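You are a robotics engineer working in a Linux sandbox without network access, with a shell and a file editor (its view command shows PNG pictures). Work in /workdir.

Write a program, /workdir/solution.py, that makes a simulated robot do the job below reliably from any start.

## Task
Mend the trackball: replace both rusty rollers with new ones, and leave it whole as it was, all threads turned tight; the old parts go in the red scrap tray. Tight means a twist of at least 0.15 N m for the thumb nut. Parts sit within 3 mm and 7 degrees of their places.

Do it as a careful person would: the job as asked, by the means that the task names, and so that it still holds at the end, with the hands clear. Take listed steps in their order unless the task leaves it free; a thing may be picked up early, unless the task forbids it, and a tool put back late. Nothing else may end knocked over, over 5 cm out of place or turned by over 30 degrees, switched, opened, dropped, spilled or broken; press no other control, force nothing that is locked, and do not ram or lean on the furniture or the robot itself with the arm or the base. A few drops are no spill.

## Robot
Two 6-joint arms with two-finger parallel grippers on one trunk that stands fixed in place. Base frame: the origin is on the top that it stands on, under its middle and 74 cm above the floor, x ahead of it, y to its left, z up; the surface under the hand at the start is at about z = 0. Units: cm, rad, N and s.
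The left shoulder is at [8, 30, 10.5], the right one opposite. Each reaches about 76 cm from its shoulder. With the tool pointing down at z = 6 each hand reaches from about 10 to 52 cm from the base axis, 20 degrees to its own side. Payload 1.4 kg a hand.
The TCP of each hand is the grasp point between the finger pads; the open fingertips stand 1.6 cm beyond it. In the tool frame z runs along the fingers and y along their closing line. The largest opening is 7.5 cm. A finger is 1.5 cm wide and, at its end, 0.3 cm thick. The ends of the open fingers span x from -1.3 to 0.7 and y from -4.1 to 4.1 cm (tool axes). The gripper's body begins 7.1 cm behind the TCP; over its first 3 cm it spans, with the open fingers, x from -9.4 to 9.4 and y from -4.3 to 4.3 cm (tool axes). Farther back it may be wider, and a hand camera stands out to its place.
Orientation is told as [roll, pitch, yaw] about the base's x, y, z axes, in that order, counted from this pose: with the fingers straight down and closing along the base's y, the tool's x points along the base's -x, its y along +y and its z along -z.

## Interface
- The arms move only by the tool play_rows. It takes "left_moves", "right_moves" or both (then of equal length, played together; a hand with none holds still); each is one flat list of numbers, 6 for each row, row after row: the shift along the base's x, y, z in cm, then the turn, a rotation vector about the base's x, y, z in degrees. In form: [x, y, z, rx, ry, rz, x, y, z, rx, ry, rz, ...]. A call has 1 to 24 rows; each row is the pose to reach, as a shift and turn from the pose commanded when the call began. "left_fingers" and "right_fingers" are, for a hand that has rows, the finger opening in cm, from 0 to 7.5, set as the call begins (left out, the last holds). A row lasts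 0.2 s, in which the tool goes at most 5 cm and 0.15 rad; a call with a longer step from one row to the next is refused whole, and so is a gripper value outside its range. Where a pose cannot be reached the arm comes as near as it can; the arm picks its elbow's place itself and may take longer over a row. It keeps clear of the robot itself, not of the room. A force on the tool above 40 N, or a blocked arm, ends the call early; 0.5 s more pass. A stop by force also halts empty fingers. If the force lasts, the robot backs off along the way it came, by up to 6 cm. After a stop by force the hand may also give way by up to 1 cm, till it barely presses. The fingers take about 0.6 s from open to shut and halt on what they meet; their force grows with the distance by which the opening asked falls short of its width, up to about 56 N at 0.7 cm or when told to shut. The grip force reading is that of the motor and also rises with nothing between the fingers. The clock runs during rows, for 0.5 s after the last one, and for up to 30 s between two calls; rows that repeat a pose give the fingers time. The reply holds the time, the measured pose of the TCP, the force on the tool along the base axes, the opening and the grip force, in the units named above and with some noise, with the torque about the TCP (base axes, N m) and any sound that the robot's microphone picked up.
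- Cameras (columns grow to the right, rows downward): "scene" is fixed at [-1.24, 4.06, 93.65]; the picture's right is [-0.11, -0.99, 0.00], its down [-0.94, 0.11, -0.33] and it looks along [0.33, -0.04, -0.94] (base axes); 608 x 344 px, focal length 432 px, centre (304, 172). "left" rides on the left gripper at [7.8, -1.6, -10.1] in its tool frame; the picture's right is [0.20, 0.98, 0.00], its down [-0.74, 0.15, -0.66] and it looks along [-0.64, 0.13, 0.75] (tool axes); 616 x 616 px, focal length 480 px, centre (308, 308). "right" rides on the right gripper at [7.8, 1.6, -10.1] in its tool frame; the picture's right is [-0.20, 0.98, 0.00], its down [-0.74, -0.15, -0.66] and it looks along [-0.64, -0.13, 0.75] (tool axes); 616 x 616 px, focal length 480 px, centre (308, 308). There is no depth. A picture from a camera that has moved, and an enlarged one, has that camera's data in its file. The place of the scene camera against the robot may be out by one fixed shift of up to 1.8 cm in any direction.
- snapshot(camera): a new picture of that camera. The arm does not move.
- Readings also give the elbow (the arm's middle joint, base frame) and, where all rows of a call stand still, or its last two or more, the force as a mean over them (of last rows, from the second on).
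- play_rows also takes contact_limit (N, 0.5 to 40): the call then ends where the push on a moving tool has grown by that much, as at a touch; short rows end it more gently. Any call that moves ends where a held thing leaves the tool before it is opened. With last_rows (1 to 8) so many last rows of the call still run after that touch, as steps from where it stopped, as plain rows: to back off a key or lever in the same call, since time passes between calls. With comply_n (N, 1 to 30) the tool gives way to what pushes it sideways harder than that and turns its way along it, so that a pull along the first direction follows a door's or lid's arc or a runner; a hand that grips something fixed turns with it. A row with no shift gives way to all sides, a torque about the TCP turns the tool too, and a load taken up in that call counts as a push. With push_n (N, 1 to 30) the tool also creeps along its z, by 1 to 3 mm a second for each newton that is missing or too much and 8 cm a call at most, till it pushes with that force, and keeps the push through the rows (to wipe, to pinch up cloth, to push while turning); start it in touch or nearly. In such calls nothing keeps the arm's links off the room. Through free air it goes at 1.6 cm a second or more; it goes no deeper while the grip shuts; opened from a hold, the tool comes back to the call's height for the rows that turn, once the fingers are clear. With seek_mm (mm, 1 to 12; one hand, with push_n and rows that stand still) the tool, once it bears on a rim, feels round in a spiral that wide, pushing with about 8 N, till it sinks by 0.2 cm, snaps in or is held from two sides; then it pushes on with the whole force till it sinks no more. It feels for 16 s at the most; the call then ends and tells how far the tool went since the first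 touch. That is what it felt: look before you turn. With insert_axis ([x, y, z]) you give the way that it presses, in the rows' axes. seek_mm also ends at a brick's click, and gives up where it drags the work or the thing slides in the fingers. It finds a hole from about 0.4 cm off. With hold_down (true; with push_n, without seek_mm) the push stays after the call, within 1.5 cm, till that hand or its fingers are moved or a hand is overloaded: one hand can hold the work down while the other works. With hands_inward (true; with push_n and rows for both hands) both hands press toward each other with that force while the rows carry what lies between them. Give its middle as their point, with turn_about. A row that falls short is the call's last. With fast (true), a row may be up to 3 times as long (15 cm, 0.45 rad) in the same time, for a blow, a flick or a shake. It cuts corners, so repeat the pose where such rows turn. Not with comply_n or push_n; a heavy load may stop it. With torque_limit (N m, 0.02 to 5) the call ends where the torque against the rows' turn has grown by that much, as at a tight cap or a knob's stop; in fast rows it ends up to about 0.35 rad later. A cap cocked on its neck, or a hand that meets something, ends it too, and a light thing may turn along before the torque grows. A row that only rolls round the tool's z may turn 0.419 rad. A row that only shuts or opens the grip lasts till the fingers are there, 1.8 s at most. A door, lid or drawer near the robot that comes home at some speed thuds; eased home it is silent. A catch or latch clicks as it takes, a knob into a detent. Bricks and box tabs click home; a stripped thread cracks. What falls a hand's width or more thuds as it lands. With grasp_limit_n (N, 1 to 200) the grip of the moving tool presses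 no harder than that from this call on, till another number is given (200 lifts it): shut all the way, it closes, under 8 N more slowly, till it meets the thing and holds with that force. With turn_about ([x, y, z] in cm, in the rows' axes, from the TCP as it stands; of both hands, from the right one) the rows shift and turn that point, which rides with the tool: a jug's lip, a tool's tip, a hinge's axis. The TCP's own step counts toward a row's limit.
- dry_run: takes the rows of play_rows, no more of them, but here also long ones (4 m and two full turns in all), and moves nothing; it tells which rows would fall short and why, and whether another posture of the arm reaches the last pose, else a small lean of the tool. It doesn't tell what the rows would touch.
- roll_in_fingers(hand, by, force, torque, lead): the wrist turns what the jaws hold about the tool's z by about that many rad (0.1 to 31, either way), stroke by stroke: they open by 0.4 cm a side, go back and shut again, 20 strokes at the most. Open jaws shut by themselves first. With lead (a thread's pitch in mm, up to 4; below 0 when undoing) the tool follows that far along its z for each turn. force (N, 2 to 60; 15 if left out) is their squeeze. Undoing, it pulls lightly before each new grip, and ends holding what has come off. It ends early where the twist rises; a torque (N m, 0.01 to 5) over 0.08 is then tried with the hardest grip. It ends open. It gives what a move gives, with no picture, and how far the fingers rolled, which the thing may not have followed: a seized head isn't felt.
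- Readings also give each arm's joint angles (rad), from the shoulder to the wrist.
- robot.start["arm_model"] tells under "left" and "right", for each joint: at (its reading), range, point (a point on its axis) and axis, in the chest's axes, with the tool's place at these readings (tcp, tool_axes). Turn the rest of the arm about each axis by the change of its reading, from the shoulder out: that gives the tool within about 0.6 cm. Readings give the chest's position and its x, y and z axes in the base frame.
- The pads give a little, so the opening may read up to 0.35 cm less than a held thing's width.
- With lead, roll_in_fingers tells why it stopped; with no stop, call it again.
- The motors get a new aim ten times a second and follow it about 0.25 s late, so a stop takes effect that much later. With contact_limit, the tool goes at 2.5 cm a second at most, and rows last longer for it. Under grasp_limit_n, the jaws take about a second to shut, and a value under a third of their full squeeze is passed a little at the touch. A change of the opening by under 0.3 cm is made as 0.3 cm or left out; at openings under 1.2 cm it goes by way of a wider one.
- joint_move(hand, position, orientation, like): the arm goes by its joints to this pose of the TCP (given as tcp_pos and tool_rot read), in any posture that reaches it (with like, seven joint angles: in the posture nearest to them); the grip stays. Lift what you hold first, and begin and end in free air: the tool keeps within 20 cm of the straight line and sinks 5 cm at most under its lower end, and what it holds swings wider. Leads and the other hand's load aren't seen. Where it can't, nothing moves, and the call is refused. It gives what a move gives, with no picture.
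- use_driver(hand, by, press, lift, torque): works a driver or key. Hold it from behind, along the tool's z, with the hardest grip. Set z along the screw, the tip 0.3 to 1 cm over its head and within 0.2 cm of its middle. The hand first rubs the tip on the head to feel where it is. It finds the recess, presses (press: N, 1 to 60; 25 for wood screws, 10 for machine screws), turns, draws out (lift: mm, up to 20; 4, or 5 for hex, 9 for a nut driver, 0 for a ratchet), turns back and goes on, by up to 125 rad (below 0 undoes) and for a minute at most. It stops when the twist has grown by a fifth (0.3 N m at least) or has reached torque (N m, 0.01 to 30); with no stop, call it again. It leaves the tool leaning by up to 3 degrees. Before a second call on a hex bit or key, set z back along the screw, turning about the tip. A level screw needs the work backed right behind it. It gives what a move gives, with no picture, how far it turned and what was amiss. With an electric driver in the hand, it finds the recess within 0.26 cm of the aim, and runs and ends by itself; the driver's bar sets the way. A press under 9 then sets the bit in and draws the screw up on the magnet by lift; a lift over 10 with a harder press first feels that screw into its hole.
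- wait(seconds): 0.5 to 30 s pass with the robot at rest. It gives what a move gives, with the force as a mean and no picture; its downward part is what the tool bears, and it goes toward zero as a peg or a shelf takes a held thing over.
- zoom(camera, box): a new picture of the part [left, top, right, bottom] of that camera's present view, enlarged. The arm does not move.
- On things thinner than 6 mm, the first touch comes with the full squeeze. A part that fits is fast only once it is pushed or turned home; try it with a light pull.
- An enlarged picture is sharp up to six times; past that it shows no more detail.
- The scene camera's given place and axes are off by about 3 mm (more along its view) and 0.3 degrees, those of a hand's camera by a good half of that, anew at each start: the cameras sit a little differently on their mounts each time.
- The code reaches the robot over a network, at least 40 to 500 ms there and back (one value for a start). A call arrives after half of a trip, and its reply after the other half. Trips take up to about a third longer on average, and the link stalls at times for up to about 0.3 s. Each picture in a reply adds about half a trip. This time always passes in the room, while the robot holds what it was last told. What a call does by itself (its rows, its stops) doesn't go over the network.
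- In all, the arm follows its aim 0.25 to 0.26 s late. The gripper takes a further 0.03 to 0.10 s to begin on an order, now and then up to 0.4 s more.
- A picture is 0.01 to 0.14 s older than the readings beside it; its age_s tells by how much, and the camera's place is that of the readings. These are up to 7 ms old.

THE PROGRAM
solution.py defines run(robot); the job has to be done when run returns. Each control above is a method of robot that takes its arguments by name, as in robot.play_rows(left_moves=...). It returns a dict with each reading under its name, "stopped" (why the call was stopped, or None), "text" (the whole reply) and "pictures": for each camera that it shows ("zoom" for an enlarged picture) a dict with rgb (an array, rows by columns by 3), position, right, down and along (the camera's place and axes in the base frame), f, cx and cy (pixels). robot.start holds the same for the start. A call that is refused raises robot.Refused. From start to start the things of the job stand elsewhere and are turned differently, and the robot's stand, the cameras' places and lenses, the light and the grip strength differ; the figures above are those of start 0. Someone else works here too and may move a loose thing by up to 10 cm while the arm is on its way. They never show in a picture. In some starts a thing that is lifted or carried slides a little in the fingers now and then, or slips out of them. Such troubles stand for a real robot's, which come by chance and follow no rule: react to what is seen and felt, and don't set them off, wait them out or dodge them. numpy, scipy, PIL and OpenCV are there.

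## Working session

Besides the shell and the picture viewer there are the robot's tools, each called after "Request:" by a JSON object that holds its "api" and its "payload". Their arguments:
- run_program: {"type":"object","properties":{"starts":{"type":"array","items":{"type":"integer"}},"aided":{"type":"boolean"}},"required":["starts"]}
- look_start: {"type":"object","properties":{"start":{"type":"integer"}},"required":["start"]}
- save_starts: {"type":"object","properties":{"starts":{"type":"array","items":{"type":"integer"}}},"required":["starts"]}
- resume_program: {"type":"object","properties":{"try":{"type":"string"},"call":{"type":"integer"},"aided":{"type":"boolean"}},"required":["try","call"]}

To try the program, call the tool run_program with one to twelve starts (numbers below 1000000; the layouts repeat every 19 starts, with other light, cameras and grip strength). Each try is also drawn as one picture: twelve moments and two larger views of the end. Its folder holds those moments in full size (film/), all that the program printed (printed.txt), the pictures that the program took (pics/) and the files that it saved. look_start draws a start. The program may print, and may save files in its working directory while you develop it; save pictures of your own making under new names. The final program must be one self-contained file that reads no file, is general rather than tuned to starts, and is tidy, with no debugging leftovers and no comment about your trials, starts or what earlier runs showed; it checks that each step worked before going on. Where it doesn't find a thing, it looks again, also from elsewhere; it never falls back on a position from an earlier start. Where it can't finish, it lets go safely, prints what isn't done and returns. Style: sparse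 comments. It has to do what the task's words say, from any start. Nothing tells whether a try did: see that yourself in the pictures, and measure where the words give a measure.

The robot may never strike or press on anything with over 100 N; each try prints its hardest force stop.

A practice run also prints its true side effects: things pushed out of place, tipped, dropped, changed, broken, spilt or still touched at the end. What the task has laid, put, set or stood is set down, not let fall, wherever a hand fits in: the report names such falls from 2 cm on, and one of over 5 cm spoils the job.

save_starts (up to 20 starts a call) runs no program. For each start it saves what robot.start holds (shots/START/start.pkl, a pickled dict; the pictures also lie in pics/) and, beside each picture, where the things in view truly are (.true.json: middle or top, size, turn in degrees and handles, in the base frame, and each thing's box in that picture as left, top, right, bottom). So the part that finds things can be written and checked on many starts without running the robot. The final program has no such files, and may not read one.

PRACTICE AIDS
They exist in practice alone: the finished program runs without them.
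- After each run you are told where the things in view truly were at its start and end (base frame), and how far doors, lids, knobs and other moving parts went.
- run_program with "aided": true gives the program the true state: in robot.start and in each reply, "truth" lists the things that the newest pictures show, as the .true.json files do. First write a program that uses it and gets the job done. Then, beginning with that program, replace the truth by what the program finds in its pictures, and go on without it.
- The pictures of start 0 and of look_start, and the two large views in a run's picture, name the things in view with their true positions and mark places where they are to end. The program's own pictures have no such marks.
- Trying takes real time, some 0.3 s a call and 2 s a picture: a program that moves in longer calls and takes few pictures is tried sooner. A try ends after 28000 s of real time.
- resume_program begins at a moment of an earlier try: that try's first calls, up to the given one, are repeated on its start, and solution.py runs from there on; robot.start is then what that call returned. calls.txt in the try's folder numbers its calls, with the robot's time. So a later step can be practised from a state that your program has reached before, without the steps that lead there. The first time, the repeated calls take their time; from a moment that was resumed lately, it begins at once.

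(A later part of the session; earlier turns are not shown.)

```bash
cd /workdir && ls && wc -l src/*.py && cat build.sh drv.sh && cat src/a_geom.py src/b_models.py
```

```text
__pycache__
aims.py
aims2.py
aims3.py
build.sh
drv.sh
dv.py
ed.py
exp.py
harness.py
job.py
lg.py
mont.py
obs_tiles.pkl
old
pics
runs
shots
show.py
solution.py
src
start0
sv.py
t1.py
t10.py
t11.py
t12.py
t13.py
t14.py
t15.py
t16.py
t17.py
t18.py
t19.py
t2.py
t20.py
t3.py
t4.py
t5.py
t6.py
t7.py
t8.py
t9.py
turns.py
v
  213 src/a_geom.py
  197 src/b_models.py
  270 src/c_view.py
  325 src/d_arm.py
  335 src/e_bench.py
  504 src/f_job.py
 1844 total
#!/bin/bash
cd /workdir; cat src/*.py > job.py
#!/bin/bash
# drv.sh 'args for drive'
cd /workdir; ./build.sh
printf 'import sys; sys.path.insert(0,"/workdir")\nfrom harness import *\nimport exp\ndef run(robot): drive(robot, %s)\n' "$1" > solution.py
python -c "import job" 
import cv2
import numpy as np
from scipy.spatial.transform import Rotation

inv, norm, rad = np.linalg.inv, np.linalg.norm, np.radians
X, Y, Z = np.eye(3)
DOWN = np.diag([-1.0, 1.0, -1.0])
HERE = np.eye(4)
HANDS = ("left", "right")


class Mishap(Exception):
    """A step went wrong; it may be tried again."""


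# ---------------------------------------------------------------- geometry

def turn(w):
    return cv2.Rodrigues(np.asarray(w, float))[0]


def rotvec(R):
    return Rotation.from_matrix(R[:3, :3]).as_rotvec()


def frame(p=(0, 0, 0), R=np.eye(3)):
    M = np.eye(4)
    M[:3, :3], M[:3, 3] = R, p
    return M


def flat(x, y, z=0.0, yaw=0.0):
    return frame((x, y, z), turn(Z * yaw))


def spun(axis, degrees):
    return frame(R=turn(axis * rad(degrees)))


def apply(M, P):
    return np.asarray(P, float) @ M[:3, :3].T + M[:3, 3]


def nudge(M, d):
    """M shifted by d[:3] and turned by d[3:] about its own origin, in the outer axes."""
    return frame(M[:3, 3] + d[:3], turn(d[3:]) @ M[:3, :3])


def raised(M, height):
    return frame(M[:3, 3] + Z * height, M[:3, :3])


def gap(A, B):
    return np.r_[A[:3, 3] - B[:3, 3], rotvec(A[:3, :3] @ B[:3, :3].T)]


def unit(v):
    return v / (norm(v, axis=-1, keepdims=True) + 1e-12)


def heading(v):
    return np.arctan2(v[1], v[0])


def wrap(a, period=2 * np.pi):
    return (a + period / 2) % period - period / 2


# ---------------------------------------------------------------- shapes

def segment(a, b, step):
    a, b = np.asarray(a, float), np.asarray(b, float)
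    n = max(2, int(norm(b - a) / step))
    return np.c_[a + np.outer((np.arange(n) + 0.5) / n, b - a), np.tile(unit(b - a), (n, 1))]


def circle(centre, radius, axis, step):
    u = unit(np.cross(axis, np.eye(3)[np.argmin(np.abs(axis))]))
    v = np.cross(axis, u)
    a = np.linspace(0, 2 * np.pi, max(16, int(2 * np.pi * radius / step)), endpoint=False)[:, None]
    return np.c_[centre + radius * (np.cos(a) * u + np.sin(a) * v), np.cos(a) * v - np.sin(a) * u]


def rectangle(x, y, z, step, corner=0.0):
    return np.vstack([segment((corner - x, s * y, z), (x - corner, s * y, z), step) for s in (-1, 1)]
                     + [segment((s * x, corner - y, z), (s * x, y - corner, z), step) for s in (-1, 1)])


class Solid:
    """A box, cylinder or sphere along the axes: `curved` lists the axes across which it is round."""

    def __init__(self, centre, half, curved=(), step=None):
        self.centre, self.half = np.array(centre, float), np.array(half, float)
        self.curved, self.step = list(curved), step
        self.straight = [k for k in range(3) if k not in curved]

    def edges(self, eye):
        c, h, step = self.centre, self.half, self.step
        if not self.curved:
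            out = []
            for k in range(3):
                along, u, v = np.roll(np.diag(h), -k, 0)
                out += [segment(c + i * u + j * v - along, c + i * u + j * v + along, step)
                        for i in (-1, 1) for j in (-1, 1)]
            return out
        r = h[self.curved[0]]
        to_eye = eye - c
        to_eye[self.straight] = 0
        s = min(r / norm(to_eye), 1.0)
        middle, reach = c + unit(to_eye) * r * s, r * np.sqrt(1 - s * s)
        if not self.straight:
            return [circle(middle, reach, unit(to_eye), step)]
        axis = np.eye(3)[self.straight[0]]
        end, side = axis * h, np.cross(axis, unit(to_eye)) * reach
        return ([circle(c + i * end, r, axis, step) for i in (-1, 1)]
                + [segment(middle + i * side - end, middle + i * side + end, step) for i in (-1, 1)])

    def hides(self, eye, P):
        half = self.half - 0.012
        o, d = (eye - self.centre) / half, (P - eye) / half
        first, last = np.zeros(len(P)), np.ones(len(P))
        for k in self.straight:
            t = (np.array([[-1], [1]]) - o[k]) / np.where(d[:, k] == 0, 1e-12, d[:, k])
            first, last = np.maximum(first, t.min(0)), np.minimum(last, t.max(0))
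        if self.curved:
            o, d = o[self.curved], d[:, self.curved]
            a, b = (d * d).sum(1) + 1e-12, d @ o
            root = np.sqrt(np.maximum(b * b - a * (o @ o - 1), 0))
            first, last = np.maximum(first, (-b - root) / a), np.minimum(last, (-b + root) / a)
        return first < last

    def distance(self, P):
        d = np.abs(P - self.centre)
        out = (d - self.half)[:, self.straight]
        if self.curved:
            out = np.c_[out, norm(d[:, self.curved], axis=1) - self.half[self.curved[0]]]
        return norm(np.maximum(out, 0), axis=1) + np.minimum(out.max(1), 0)

    def skin(self):
        U = np.stack(np.meshgrid(*[np.linspace(-1, 1, 3 + int(1.4 * h)) for h in self.half]), -1).reshape(-1, 3)
        U = U[np.abs(U).max(1) == 1]
        U[:, self.curved] = unit(U[:, self.curved])
        return self.centre + U * self.half


def box(x, y, z, step=None):
    span = np.array([x, y, z], float)
    return Solid(span.mean(1), np.abs(span[:, 1] - span[:, 0]) / 2, (), step)


def peg(x, y, z, radius, step=None):
    return Solid((x, y, np.mean(z)), (radius, radius, (z[1] - z[0]) / 2), (0, 1), step)


def rod(x, radius, step=None):
    return Solid((np.mean(x), 0, 0), ((x[1] - x[0]) / 2, radius, radius), (1, 2), step)


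def walls(x, y, z, thick):
    return ([box((-x, x), (s * y, s * (y - thick)), z) for s in (-1, 1)]
            + [box((s * x, s * (x - thick)), (-y, y), z) for s in (-1, 1)])


class Shape:
    """Solids (those with a step show their edges) and further edges, as points with tangents."""

    def __init__(self, solids, lines=()):
        self.solids, self.lines = list(solids), list(lines)
        self.skin = np.vstack([np.zeros((0, 3))] + [s.skin() for s in self.solids])
        P = np.vstack([self.skin] + [E[:, :3] for E in self.lines])
        self.bounds = box(*zip(P.min(0) - 0.1, P.max(0) + 0.1))

    def hides(self, eye, P):
        hidden = self.bounds.hides(eye, P)
        if hidden.any():
            Q = P[hidden]
            hidden[hidden] = np.any([np.zeros(len(Q), bool)] + [s.hides(eye, Q) for s in self.solids], axis=0)
        return hidden

    def edges(self, eye):
        E = np.vstack(self.lines + [e for s in self.solids if s.step for e in s.edges(eye)])
        return E[~self.hides(eye, E[:, :3])]

    def distance(self, P):
        d = self.bounds.distance(P)
        near = d < 3
        if near.any():
            d[near] = np.min([s.distance(P[near]) for s in self.solids], axis=0)
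        return d


class Group:
    """Shapes, each with its pose."""

    def __init__(self, items):
        self.items = [(shape, M, inv(M)) for shape, M in items]

    def hides(self, eye, P):
        hidden = np.zeros(len(P), bool)
        for shape, _, back in self.items:
            hidden |= shape.hides(apply(back, eye), apply(back, P))
        return hidden

    def edges(self, eye):
        out = []
        for shape, M, back in self.items:
            E = shape.edges(apply(back, eye))
            out.append(np.c_[apply(M, E[:, :3]), E[:, 3:] @ M[:3, :3].T])
        E = np.vstack(out)
        return E[~self.hides(eye, E[:, :3])]

    def distance(self, P):
        return np.min([shape.distance(apply(back, P)) for shape, _, back in self.items], axis=0)


# ---------------------------------------------------------------- the hand

TIP, SPARE = 1.48, 1.45


def pointing(yaw, lean=0.0, towards=None):
    """Fingers down with the camera facing along yaw, then their tips leant towards a heading."""
    towards = yaw if towards is None else towards
    return turn(lean * np.array([np.sin(towards), -np.cos(towards), 0])) @ turn(Z * yaw) @ DOWN


def facing(M):
    return heading(M[:3, 1]) - np.pi / 2


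def finger_points(width, side):
    """Corners of one finger: along its outer edge on the camera's side, then along its pad's far edge."""
    P = np.array([(0.66, 0.267, 1.38), (0.685, 0.708, -1.21), (0.675, 1.644, -3.42),
                  (-0.89, -0.039, 1.18), (-4.36, 0.134, -2.92), (0.5, -0.039, TIP), (-0.65, -0.039, TIP),
                  (0.664, 0.02, TIP), (0.664, 0.15, TIP)])
    return (P + (0, width / 2, 0)) * (1, side, 1)


def fingers(width):
    return Shape([], [segment(P[a], P[b], step) for P in (finger_points(width, s) for s in (-1, 1))
                      for a, b, step in ((0, 1, 0.2), (1, 2, 0.2), (3, 4, 0.2), (5, 6, 0.18), (7, 8, 0.04))])


def hand_points(*widths):
    P = [(x, y, z) for x in (-9.4, -4.7, 0, 4.7, 9.4) for y in (-4.5, 0, 4.5) for z in (-7.1, -12)]
    for z in (TIP, 1.1, 0.6, 0, -0.7, -1.5, -2.4, -3.4, -5):
        far, thick = max(-0.65 - 0.84 * (TIP - z), -5.5), np.interp(z, (-5, -3.4, -1.2, TIP), (2.3, 1.65, 0.7, 0.27))
        for x in np.linspace(far, 0.68, 5):
            P += [(x, s * (w / 2 + np.interp(x, (far, 0), (0.25, thick))), z) for s in (-1, 1) for w in widths]
    return np.array(P)


LINK = Solid((0, 0, 0), [4.5] * 3, (0, 1, 2))
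HAND = Shape([box((-9.4, 9.4), (-5, 5), (-26, -7)), box((-5.5, 1), (-5.5, 5.5), (-7, TIP))])


# ---------------------------------------------------------------- the parts, in the trackball's frame

BOARD_Z, FLOOR_Z, LID_Z, HALF, TRAY_FLOOR = 1.4, 2.0, 6.3, 6.4, 0.3
BOARD_HALF = np.array([15.0, 37.0])
STUDS = [flat(-5, 5, LID_Z), flat(5, -5, LID_Z)]
SEATS = [flat(3.35, 0, 3.6, np.pi / 2), flat(0, 3.35, 3.6)]
BALL_SEAT, BALL_REST = flat(0, 0, 4.92), flat(9, 14, 4.66)
THREAD, LEAD = 0.56, 0.1 / (2 * np.pi)
TIGHT = (0.42, 0.3)  # N m as read, at once or over a long turn: 0.15, the joints' friction and a margin


def bearings(foot):
    solids = []
    for s, stop in ((1, -0.12), (-1, -0.5)):
        x = (1.2 * s, 1.7 * s)
        solids += [box(x, (-1.08, 1.08), (-foot, -0.82), 0.3), box((1.77 * s, 2.06 * s), (-0.6, 0.6), (-foot, stop), 0.3)]
        solids += [box(x, (0.85 * t, 1.08 * t), (-0.82, -0.17), 0.3) for t in (-1, 1)]
    return Shape(solids)


BOARD = Shape([box((-15, 15), (-37, 37), (0, BOARD_Z), 0.8)])
BLOCKS = Shape([box(*((6.43 * s, 7.55 * s), (-1.79, 1.79))[::k], (BOARD_Z, 2.37), 0.4) for s in (-1, 1) for k in (-1, 1)])
RING = Shape([peg(9, 14, (BOARD_Z, 2.22), 1.89, 0.3)], [circle((9, 14, 2.22), 1.49, Z, 0.3)])
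BASE = Shape(walls(HALF, HALF, (BOARD_Z, 4), 0.4)
             + [peg(*M[:2, 3], z, r, 0.2) for M in STUDS for z, r in (((FLOOR_Z, 5.97), 0.67), ((5.97, 6.83), 0.29))],
             [rectangle(h, h, z, 0.35) for h, z in ((HALF, 4), (6, 4), (6, FLOOR_Z), (HALF, BOARD_Z))])
CRADLES = [(bearings(1.8), flat(x, y, 3.2, np.pi / 2)) for x, y in ((-2.5, -19), (-10, -19), (-1.5, 32.5), (-9, 32.5))]
AROUND = [(shape, HERE) for shape in (BOARD, BLOCKS, RING)] + CRADLES
INSIDE = [(bearings(1.6), M) for M in SEATS]
IDLER = (Shape([rod((-0.75, 0.75), 0.7)]), flat(-2.37, -2.37, 3.6, -np.pi / 4))
LEAFLET = (Shape([box((0, 1), (-25, 25), (0, 33))]), frame((15, 0, 0), turn(Y * 0.61)))
WALL = (Shape([box((-50, 50), (-60, -52), (0, 70))]), HERE)
TRUNK = Shape([peg(0, 0, (0, 70), 4.5)] + [box((-4, 11), (20 * s, 40 * s), (0, 2)) for s in (-1, 1)]
              + [peg(6, 30 * s, (0, 14), 6) for s in (-1, 1)])


def ground(P):
    return np.where(np.all(np.abs(np.asarray(P)[..., :2]) < BOARD_HALF, -1), BOARD_Z, 0.0)


class Part:
    """A kind of thing: how it looks, how it lies, and how it may be held.

    paints: points of each colour; the first colour, at `key`, is what a search starts from.
    lies: (a pose in which it rests, the yaws to search), the usual one first; loose: axes it is seen to turn about.
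    holds: (cost, its pose in the hand); spins: turns that leave it the same.
    rise: how far it is lifted straight up; stops: heights at which it is lined up on its way into a seat.
    """

    def __init__(self, name, shape, paints, key, lies, loose, grain,
                 holds=(), spins=(HERE,), width=0.0, length=0.0, force=30, rise=2.5, seats=(), stops=()):
        self.name, self.shape, self.key, self.grain = name, shape, np.array(key, float), grain
        self.paints = {colour: np.array(P, float)[:, :3] for colour, P in paints.items()}
        self.lies, self.rest, self.loose = lies, lies[0][0], np.array(loose, float)
        self.holds, self.spins, self.force, self.rise = holds, spins, force, rise
        self.width, self.length, self.opening = width, length, width + SPARE
        self.seats, self.stops = seats, stops

    def across(self, held):
        """The width that the fingers close on."""
        return self.length if self.length and abs(held[1, 0]) > 0.7 else self.width

    def lying(self, x, y, yaw=0.0, z=None):
        return flat(x, y, ground((x, y)) if z is None else z, yaw) @ self.rest

    def levelled(self, pose, z=0.0):
        """The nearest pose in which it rests on a level at a height."""
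        k = 0 if self.length else 2
        tilts = [np.arccos(rest[2, k]) - np.arccos(np.clip(pose[2, k], -1, 1)) for rest, _ in self.lies]
        best = np.argmin(np.abs(tilts))
        upright = turn(tilts[best] * unit(np.cross(Z, pose[:3, k]))) @ pose[:3, :3]
        return frame((*pose[:2, 3], z + self.lies[best][0][2, 3]), upright)

    def propped(self, pose, height):
        """A level pose and, where the part's far end is over another level, the pose tipped onto that."""
        ends = apply(pose, [self.key, self.key + self.length * X])
        step = np.diff(height(ends))[0]
        if not 0.5 < abs(step) < 2:
            return [pose]
        return [pose, pose @ frame(self.key, turn(-Y * step / self.length)) @ frame(-self.key)]

    def off(self, pose, place):
        """How far a pose lies from a place, and by what angle that can be seen."""
        turned = [np.arccos(np.clip(pose[:3, k] @ place[:3, k], -1, 1)) for k in range(3) if np.delete(self.loose, k).all()]
        return norm(pose[:3, 3] - place[:3, 3]), max(turned, default=0.0)

    def slack(self, pose, shift, turns, axes=np.eye(3)):
        """Likely errors along and about the given axes, less the turns that can't be seen."""
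        seen = pose[:3, :3] @ np.diag(self.loose) @ pose[:3, :3].T
        out = np.zeros((6, 6))
        out[:3, :3], out[3:, 3:] = axes * shift, seen @ (axes * turns)
        return out


def grip_at(point, pitch, yaw=0, pad=(0, 0, 0)):
    """A part's pose in the hand when a point of it lies at a point between the pads."""
    return frame(pad) @ inv(frame(point, pointing(rad(yaw), rad(pitch))))


def roller_holds(cost, x, yaws, pitches):
    return [(cost + abs(pitch - 10) / 15, grip_at((x, 0, 0), pitch, yaw, (-0.25, 0, TIP - 0.6)))
            for yaw in yaws for pitch in pitches]


SEATING_HOLDS = roller_holds(0, 0, [0], (10, 5, 15, 0, 20, 26, -8))
ROLLER_HOLDS = (SEATING_HOLDS + roller_holds(1, 0, [180], (10, 5, 15, 0, 20, 26, -8))
                + roller_holds(2, 1.2, (0, 180), (10, 0, 20)) + roller_holds(2, -1.2, (0, 180), (10, 0, 20))
                + roller_holds(2.5, -0.7, (90, -90), [10]))


def roller(name, colour):
    shape = Shape([rod((-1.2, 1.2), 0.7, 0.15), rod((1.2, 1.7), 0.8, 0.15), rod((-1.7, -1.2), 0.8, 0.15),
                   rod((-2.9, -1.7), 0.3, 0.15), rod((-3.1, -2.9), 1.3, 0.15)])
    paints = {"black": np.vstack([circle(X * x, 0.62, X, 1) for x in (-3.1, -2.9)]),
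              colour: np.vstack([circle(X * x, 0.7, X, 1) for x in (-0.9, -0.5, 0.5, 0.9)])}
    return Part(name, shape, paints, (-3, 0, 0), [(frame((0, 0, 0.98), turn(Y * 0.107)), range(0, 360, 15))],
                (0, 1, 1), 0.4, ROLLER_HOLDS, [spun(X, a) for a in range(-32, 33, 4)], width=1.32, length=4.7,
                seats=SEATS, stops=(1.0, 0.5, 0.2))


NEW, RUSTY = roller("new roller", "grey"), roller("rusty roller", "orange")
NUT = Part("thumb nut", Shape([peg(0, 0, (0.32, 1.2), 1.228, 0.15), peg(0, 0, (0, 0.32), 0.68, 0.15)],
                              [circle((0, 0, z), 0.32, Z, 0.15) for z in (0, 1.2)]),
           {"black": np.vstack([circle(Z * z, 0.85, Z, 1) for z in (0.32, 1.2)] + [circle(0.76 * Z, 1.22, Z, 1)])},
           (0, 0, 0.9), [(HERE, [0]), (flat(0, 0, 1.228) @ spun(Y, 90), range(0, 180, 15)),
                         (flat(0, 0, 1.2) @ spun(Y, 180), [0])], (1, 1, 0), 0.3,
           [(pitch / 15, grip_at((0, 0, 1.75), pitch, 0, (-0.2, 0, 0))) for pitch in range(0, 22, 3)],
           [spun(Z, a) for a in range(0, 360, 15)], width=2.27, seats=STUDS, stops=(0.7, 0.25))
OVERTURNED = flat(0, 0, 1.52) @ spun(Y, 180)
TIPPING_HOLDS = [(cost, grip_at((0, 0, 0.76), pitch, 0, (x, 0, TIP - depth))) for pitch in range(0, 360, 10)
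                 for cost, x, depth in ((0, 0, 0.7), (0.2, 0, 0.25), (0.4, 0.45, 0.15), (0.4, -0.45, 0.15))]
BALL = Part("ball", Shape([Solid((0, 0, 0), [2.86] * 3, (0, 1, 2), 0.25)]),
            {"orange": np.vstack([circle(Z * z, r, Z, 1) for z, r in ((2.7, 0.95), (2.05, 2.0))])},
            (0, 0, 0), [(flat(0, 0, 2.86), [0])], (0, 0, 0), 0.6,
            [(pitch / 15, grip_at((0, 0, 0), pitch, 0, (-0.1, 0, TIP - 0.52 + 0.008 * pitch)))
             for pitch in range(0, 25, 4)],
            [spun(Z, a) for a in range(0, 360, 15)], width=5.62, rise=3.5, seats=(BALL_SEAT, BALL_REST), stops=(0.9,))
COVER = Part("cover", Shape([box((-HALF, HALF), (-HALF, HALF), (4, LID_Z), 0.35)]
                            + [box((-0.8 * s, 3.15 * s), (4.25 * s, 5.15 * s), (LID_Z, 7.3), 0.25) for s in (-1, 1)],
                            [circle((0, 0, LID_Z), 2.75, Z, 0.3)] + [circle(M[:3, 3], 0.37, Z, 0.15) for M in STUDS]),
             {"pale": circle((0, 0, LID_Z), 3.7, Z, 1)}, (0, 3.6, LID_Z),
             [(flat(0, 0, -4), range(-90, 90, 10))], (1, 1, 1), 0.8,
             [(abs(pitch - 6) / 15, grip_at((x * s, 4.7 * s, 7.98), pitch, yaw + 90 - 90 * s))
              for s in (1, -1) for x, yaw in ((0.2, 0), (1.0, 180)) for pitch in range(0, 25, 3)],
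             width=0.9, force=200, rise=5.0, seats=(HERE,), stops=(3.2, 1.4, 1.1, 0.6))
TRAY = Part("scrap tray", Shape(walls(7.3, 4.85, (0, 2.48), 0.15),
                                [rectangle(x, y, z, 0.3, 0.9)
                                 for x, y, z in ((7.5, 5, 2.48), (7.23, 4.74, 2.48), (7.3, 4.85, 0))]),
            {"red": rectangle(6, 3.7, 2.5, 1.5)}, (0, 0, 1.5), [(HERE, range(0, 180, 10))], (1, 1, 1), 0.8)
WHOLE = Part("trackball", Group(AROUND + [(BASE, HERE), (COVER.shape, HERE), (BALL.shape, BALL_SEAT)]
                                + [(NUT.shape, M) for M in STUDS]),
             {"orange": apply(BALL_SEAT, BALL.paints["orange"]), "grey": COVER.paints["pale"],
              "black": np.vstack([apply(M, circle(1.2 * Z, 0.8, Z, 1)[:, :3]) for M in STUDS])},
             (0, 0, 7), [(HERE, range(-45, 46, 5))], (1, 1, 1), 0.8)
```

```bash
cd /workdir && cat src/c_view.py
```

```text
# ---------------------------------------------------------------- fitting shapes to pictures

def sample(image, uv):
    uv = np.asarray(uv, np.float32)
    return cv2.remap(image, uv[..., 0], uv[..., 1], cv2.INTER_LINEAR, borderMode=cv2.BORDER_REPLICATE)


class View:
    """A picture, its camera's pose, and the part of it that the fingers leave free."""

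    def __init__(self, picture):
        self.rgb, self.f = picture["rgb"], picture["f"]
        self.middle = np.array([picture["cx"], picture["cy"]]) - 0.5
        u, _, v = np.linalg.svd(np.c_[picture["right"], picture["down"], picture["along"]])
        self.pose = frame(picture["position"], u @ v)
        self.size = np.array(self.rgb.shape[1::-1])
        self.free = np.ones(self.rgb.shape[:2], np.uint8)
        self.screens, self.maps, self.masks = Group([]), {}, {}
        self.tone = cv2.GaussianBlur(np.sqrt(self.rgb.astype(np.float32) + 6), (0, 0), 0.9)

    def pixels(self, Q):
        return Q[..., :2] / np.maximum(Q[..., 2:], 0.5) * self.f + self.middle

    def project(self, P):
        return self.pixels(apply(inv(self.pose), P))

    def on_plane(self, uv, z):
        uv = np.asarray(uv, float)
        ray = np.concatenate([(uv - self.middle) / self.f, np.ones_like(uv[..., :1])], -1) @ self.pose[:3, :3].T
        return self.pose[:3, 3] + ray * ((z - self.pose[2, 3]) / np.minimum(ray[..., 2:], -1e-3))

    def shows(self, uv, margin=3):
        inside = np.all((uv >= margin) & (uv < self.size - 1 - margin), -1)
        i = np.clip(np.rint(uv), 0, self.size - 1).astype(int)
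        return inside & (self.free[i[..., 1], i[..., 0]] > 0)

    def sees(self, P):
        seen = self.shows(self.project(P))
        seen[seen] = ~self.screens.hides(self.pose[:3, 3], P[seen])
        return seen

    def block(self, points, margin=7):
        hull = cv2.convexHull(np.rint(self.project(points)).astype(np.int32))
        cv2.fillConvexPoly(self.free, hull, 0)
        cv2.polylines(self.free, [hull], True, 0, margin)

    def edges(self, shape, M):
        """The shape's edge points that can be seen when it stands at M, in its own frame."""
        E = shape.edges(apply(inv(M), self.pose[:3, 3]))
        return E[self.sees(apply(M, E[:, :3]))]

    def shown(self, shape, M):
        """The share of a shape's edges that nothing else hides."""
        return len(self.edges(shape, M)) / len(shape.edges(apply(inv(M), self.pose[:3, 3])))

    def mask(self, colour):
        """Where the picture has a colour; tint and brightness are judged against the blue board."""
        if not self.masks:
            r, g, b = np.moveaxis(2 * np.log(self.tone), 2, 0)
            r, b = r - g, b - g
            blue = (r < -0.06) & (r > -0.33) & (b > 0.01) & (b < 0.28) & (g > 4.2) & (self.free > 0)
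            uv = np.argwhere(blue[::4, ::4])[:, ::-1] * 4
            u, v = uv[ground(self.on_plane(uv, BOARD_Z)) > 0].T
            r0, b0, g0 = (np.median(c[v, u]) for c in (r, b, g)) if len(u) > 300 else (-0.17, 0.11, np.percentile(g, 70))
            plain = (np.abs(r) < 0.36) & (np.abs(b) < 0.36)
            dark = np.full(g.shape, g0 - 0.6)
            for tinted in (r > 0.76, r < -0.36):  # the tray and the table lend black things their colour
                dark[tinted] = np.median(np.r_[g[tinted], g0]) - 0.5
            self.masks = {"black": (np.abs(b) < 0.3) & (cv2.erode(g, np.ones((3, 3))) < dark),
                          "grey": plain & (g > g0 - 1.1),
                          "pale": plain & (r - b > r0 - b0 + 0.17) & (g > g0 - 0.9),
                          "orange": (r > 0.36) & (b < -0.22 * r - 0.15), "red": (r > 0.6) & (b > -0.22 * r - 0.1),
                          "bare": (np.hypot(r - r0, b - b0) < 0.11) & (g > g0 - 1.0) | (r < -0.4)}
        return self.masks[colour]

    def share(self, colour, P, unseen=0.5):
        """The share of the points (last but one axis) that show in a colour."""
        uv = self.project(P)
        i = np.clip(np.rint(uv), 0, self.size - 1).astype(int)
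        return np.where(self.shows(uv), self.mask(colour)[i[..., 1], i[..., 0]], unseen).mean(-1)

    def normals(self, E, M):
        uv = self.project(apply(M, E[:, :3]))
        t = unit(self.project(apply(M, E[:, :3] + 0.01 * E[:, 3:6])) - uv)
        return uv, t[:, ::-1] * (1, -1)

    def edge_maps(self, spread):
        """Edge strength from 0 to 255 for each of 12 directions, spread over so many pixels."""
        if not self.maps:
            gx, gy = (cv2.Sobel(self.tone, cv2.CV_32F, *k, scale=1 / 8) for k in ((1, 0), (0, 1)))
            xx, xy, yy = (gx * gx).sum(2), (gx * gy).sum(2), (gy * gy).sum(2)
            self.maps[0] = []
            for a in np.arange(12) * np.pi / 12:
                c, s = np.float32(np.cos(a)), np.float32(np.sin(a))
                across = np.maximum(c * c * xx + 2 * c * s * xy + s * s * yy, 0)
                e = np.maximum(np.sqrt(across) - 2 * np.sqrt(np.maximum(xx + yy - across, 0)) - 0.04, 0)
                self.maps[0].append((255 * e / (e + 0.2)).astype(np.uint8) * self.free)
        if spread not in self.maps:
            disc = cv2.getStructuringElement(cv2.MORPH_RECT, (2 * (spread // 2) + 1,) * 2)
            self.maps[spread] = np.array([cv2.blur(cv2.dilate(m, disc), disc.shape) for m in self.maps[0]])
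        return self.maps[spread]

    def scores(self, E, poses, spread):
        """How well the edge points E lie on the picture's edges, for each of many poses."""
        C = inv(self.pose) @ poses
        Q = E[:, :3] @ C[:, :3, :3].transpose(0, 2, 1) + C[:, None, :3, 3]
        uv = self.pixels(Q)
        t = self.pixels(Q + 0.01 * E[:, 3:6] @ C[:, :3, :3].transpose(0, 2, 1)) - uv
        way = np.rint(np.arctan2(-t[..., 0], t[..., 1]) * 12 / np.pi).astype(int) % 12
        i = np.clip(np.rint(uv), 0, self.size - 1).astype(int)
        return np.where(self.shows(uv), self.edge_maps(spread)[way, i[..., 1], i[..., 0]] / 255, 0.15).mean(1)

    def offsets(self, uv, n, reach):
        """For each point, how far along n the best edge lies, and its strength from 0 to 1."""
        d = np.arange(-reach - 1, reach + 1.01, 0.5)
        line = uv[:, None] + n[:, None] * d[:, None]
        t = (n[:, ::-1] * (1, -1))[:, None]
        colour = sum(sample(self.tone, line + k * t) for k in (-1.5, 0, 1.5)) / 3
        g = norm(colour[:, 2:] - colour[:, :-2], axis=2)
        mid, d = g[:, 1:-1], d[2:-2]
        peak = (mid >= g[:, :-2]) & (mid > g[:, 2:])
        strength = np.maximum(mid - 0.05, 0) / (mid + 0.15) * peak
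        k = np.argmax(strength * np.exp(-0.5 * (d / (0.7 * reach)) ** 2), 1)
        rows = np.arange(len(uv))
        a, b, c = g[rows, k], g[rows, k + 1], g[rows, k + 2]
        return d[k] + 0.25 * np.clip((a - c) / np.minimum(a - 2 * b + c, -1e-6), -1, 1), strength[rows, k]


class Fit:
    """A shape's pose near a guess. The columns of `slack` are its likely errors: shifts and turns."""

    def __init__(self, views, shape, guess, slack):
        self.views, self.shape, self.guess = views, shape, guess
        self.slack = np.diag(slack) if np.ndim(slack) == 1 else slack
        self.u, self.quality = np.zeros(self.slack.shape[1]), 0.0

    @property
    def pose(self):
        return nudge(self.guess, self.slack @ self.u)

    def poses(self, U):
        D = U @ self.slack.T
        out = np.tile(self.guess, (len(U), 1, 1))
        out[:, :3, :3] = Rotation.from_rotvec(D[:, 3:]).as_matrix() @ self.guess[:3, :3]
        out[:, :3, 3] += D[:, :3]
        return out

    def rows(self, view, E):
        """Pixels and normals of the edge points, and how they move along these with each column."""
        uv, n = view.normals(E, self.pose)
        moved = self.poses(self.u + 1e-3 * np.eye(len(self.u)))
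        return uv, n, np.array([((view.project(apply(M, E[:, :3])) - uv) * n).sum(1) for M in moved]).T * 1e3

    def search(self, tries=4):
        """Annealed random search, then a fine fit from several of its best ends."""
        rng, count, size = np.random.default_rng(0), 1500, len(self.u)
        edges = [view.edges(self.shape, self.guess) for view in self.views]
        edges = [(v, E[::len(E) // 150 + 1]) for v, E in zip(self.views, edges) if len(E) > 8]
        if not edges:
            return self.refine()
        J = np.vstack([self.rows(v, E)[2] for v, E in edges])
        H = J.T @ J / len(J)
        U = rng.standard_normal((2 * count, size))
        U[0] = 0
        for spread in [s for s in (24, 16, 12, 8, 6) if s < 1.2 * np.sqrt(np.trace(H))] + [4, 2]:
            step = np.linalg.cholesky(inv(H * size / (0.6 * spread) ** 2 + 4 * np.eye(size)))
            for _ in range(2):
                score = np.mean([v.scores(E, self.poses(U), spread) for v, E in edges], 0) - 0.003 * (U * U).sum(1)
                best = self.distinct(U[np.argsort(-score)[:300]], H, 0.4 * spread, 40)
                U = np.vstack([best, np.repeat(best, count // len(best), 0)])
                U[len(best):] += rng.standard_normal((len(U) - len(best), size)) @ step.T
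        ends = []
        for self.u in list(self.distinct(best, H, 3.0, tries)) + [np.zeros(size)]:
            self.refine((4, 3, 2))
            ends.append((self.quality - 0.003 * self.u @ self.u, self.u))
        self.u = max(ends, key=lambda e: e[0])[1]
        return self.refine((2, 2))

    @staticmethod
    def distinct(U, H, apart, count):
        kept = []
        while len(U) and len(kept) < count:
            kept.append(U[0])
            U = U[np.einsum("ij,jk,ik->i", U - U[0], H, U - U[0]) > apart ** 2]
        return np.array(kept)

    def refine(self, reaches=(8, 6, 4, 3, 2, 2)):
        self.quality, self.count, self.covariance = 0.0, 0, self.slack @ self.slack.T
        for reach in reaches:
            J, d, w = [], [], []
            for view in self.views:
                E = view.edges(self.shape, self.pose)
                if len(E):
                    uv, n, moves = self.rows(view, E)
                    offset, strength = view.offsets(uv, n, reach)
                    J.append(moves), d.append(offset), w.append(strength)
            if sum(map(len, d)) < 10:
                self.quality = 0.0
                break
            J, d, w = np.vstack(J), np.concatenate(d), np.concatenate(w)
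            du = np.zeros(len(self.u))
            for width in (reach, 0.6 * reach, 0.4 * reach, 0.4 * reach):
                # neighbouring points err together, so each counts for little
                k = 0.2 * w / (1 + ((d - J @ du) / width) ** 2) ** 2
                A = J.T @ (J * k[:, None]) + np.eye(len(du))
                du = np.linalg.solve(A, J.T @ (k * d) - self.u)
            self.u = self.u + du
            self.quality, self.count = np.mean(w * np.exp(-0.5 * ((d - J @ du) / 1.2) ** 2)), len(d)
            self.covariance = self.slack @ inv(A) @ self.slack.T
        return self


def painted(view, part, pose):
    """How well the worst of a part's colours agrees with the view."""
    shares = []
    for colour, P in part.paints.items():
        P = apply(pose, P[~part.shape.hides(apply(inv(pose), view.pose[:3, 3]), P)])
        P = P[view.sees(P)]
        if len(P) > 2:
            shares.append(view.share(colour, P))
    return min(shares, default=0.0)


def match(view, part, guess, slack, least=0.4, sure=0.66, wide=True):
    """A fit of the part near a guess, if its edges agree with the view and, unless they are sure, its colours."""
    fit = Fit([view], part.shape, guess, slack)
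    fit = fit.search() if wide else fit.refine((5, 4, 3, 2, 2))
    fit.share = view.shown(part.shape, fit.pose)
    if fit.quality > least and fit.share > 0.25 and (fit.quality > sure or painted(view, part, fit.pose) > 0.6):
        return fit


def hunches(view, part, rest, yaws, height, allowed, most=5):
    """Likely poses of a part that rests in a given way anywhere in a view, the best first."""
    uv = np.argwhere((view.mask(next(iter(part.paints))) & (view.free > 0))[::2, ::2])[:, ::-1] * 2
    eye, lift = view.pose[:3, 3], apply(rest, part.key)[2]
    P = np.vstack([view.on_plane(uv, lift + height(view.on_plane(uv, lift + z))[:, None]) for z in (BOARD_Z, LID_Z)])
    P = P[allowed(P)]
    P = P[np.unique(np.rint(P / part.grain), axis=0, return_index=True)[1]]
    blocks, found = np.unique(P[:, :2] // max(8, norm(eye) / 5), axis=0, return_inverse=True)[1].ravel(), []
    for Q in (P[blocks == k] for k in np.unique(blocks)):
        spread = int(np.clip(0.6 * part.grain * view.f / norm(Q[0] - eye) + 1, 1, 8)) * 2
        for yaw in yaws:
            poses = np.tile(spun(Z, yaw) @ rest, (len(Q), 1, 1))
            poses[:, :3, 3] = Q - poses[0, :3, :3] @ part.key
            own = apply(inv(poses.mean(0)), eye)
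            colour = np.ones(len(Q))
            for name, points in part.paints.items():
                points = points[~part.shape.hides(own, points)]
                if len(points):
                    colour *= view.share(name, points @ poses[0, :3, :3].T + poses[:, None, :3, 3])
            if colour.max() > 0.4:
                E, poses, colour = part.shape.edges(own), poses[colour > 0.4], colour[colour > 0.4]
                score = view.scores(E[::len(E) // 90 + 1], poses, spread) * np.sqrt(colour)
                found += [(score[k], poses[k]) for k in np.argsort(-score)[:2] if score[k] > 0.25]
    kept = []
    for _, M in sorted(found, key=lambda f: -f[0]):
        if len(kept) < most and all(norm(gap(M, N) * (1, 1, 1, 3, 3, 3)) > 4 * part.grain for N in kept):
            kept.append(M)
    return kept


def detect(view, part, height, allowed):
    """Fits of the part anywhere in a view."""
    turns = np.array([0.4, 0.4, 0.35]) / (1 + 5 * part.grain)
    fits = [match(view, part, M, part.slack(M, (0.6, 0.6, 0.6), turns)) for lie in part.lies
            for level in hunches(view, part, *lie, height, allowed) for M in part.propped(level, height)]
    return [fit for fit in fits if fit]
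```

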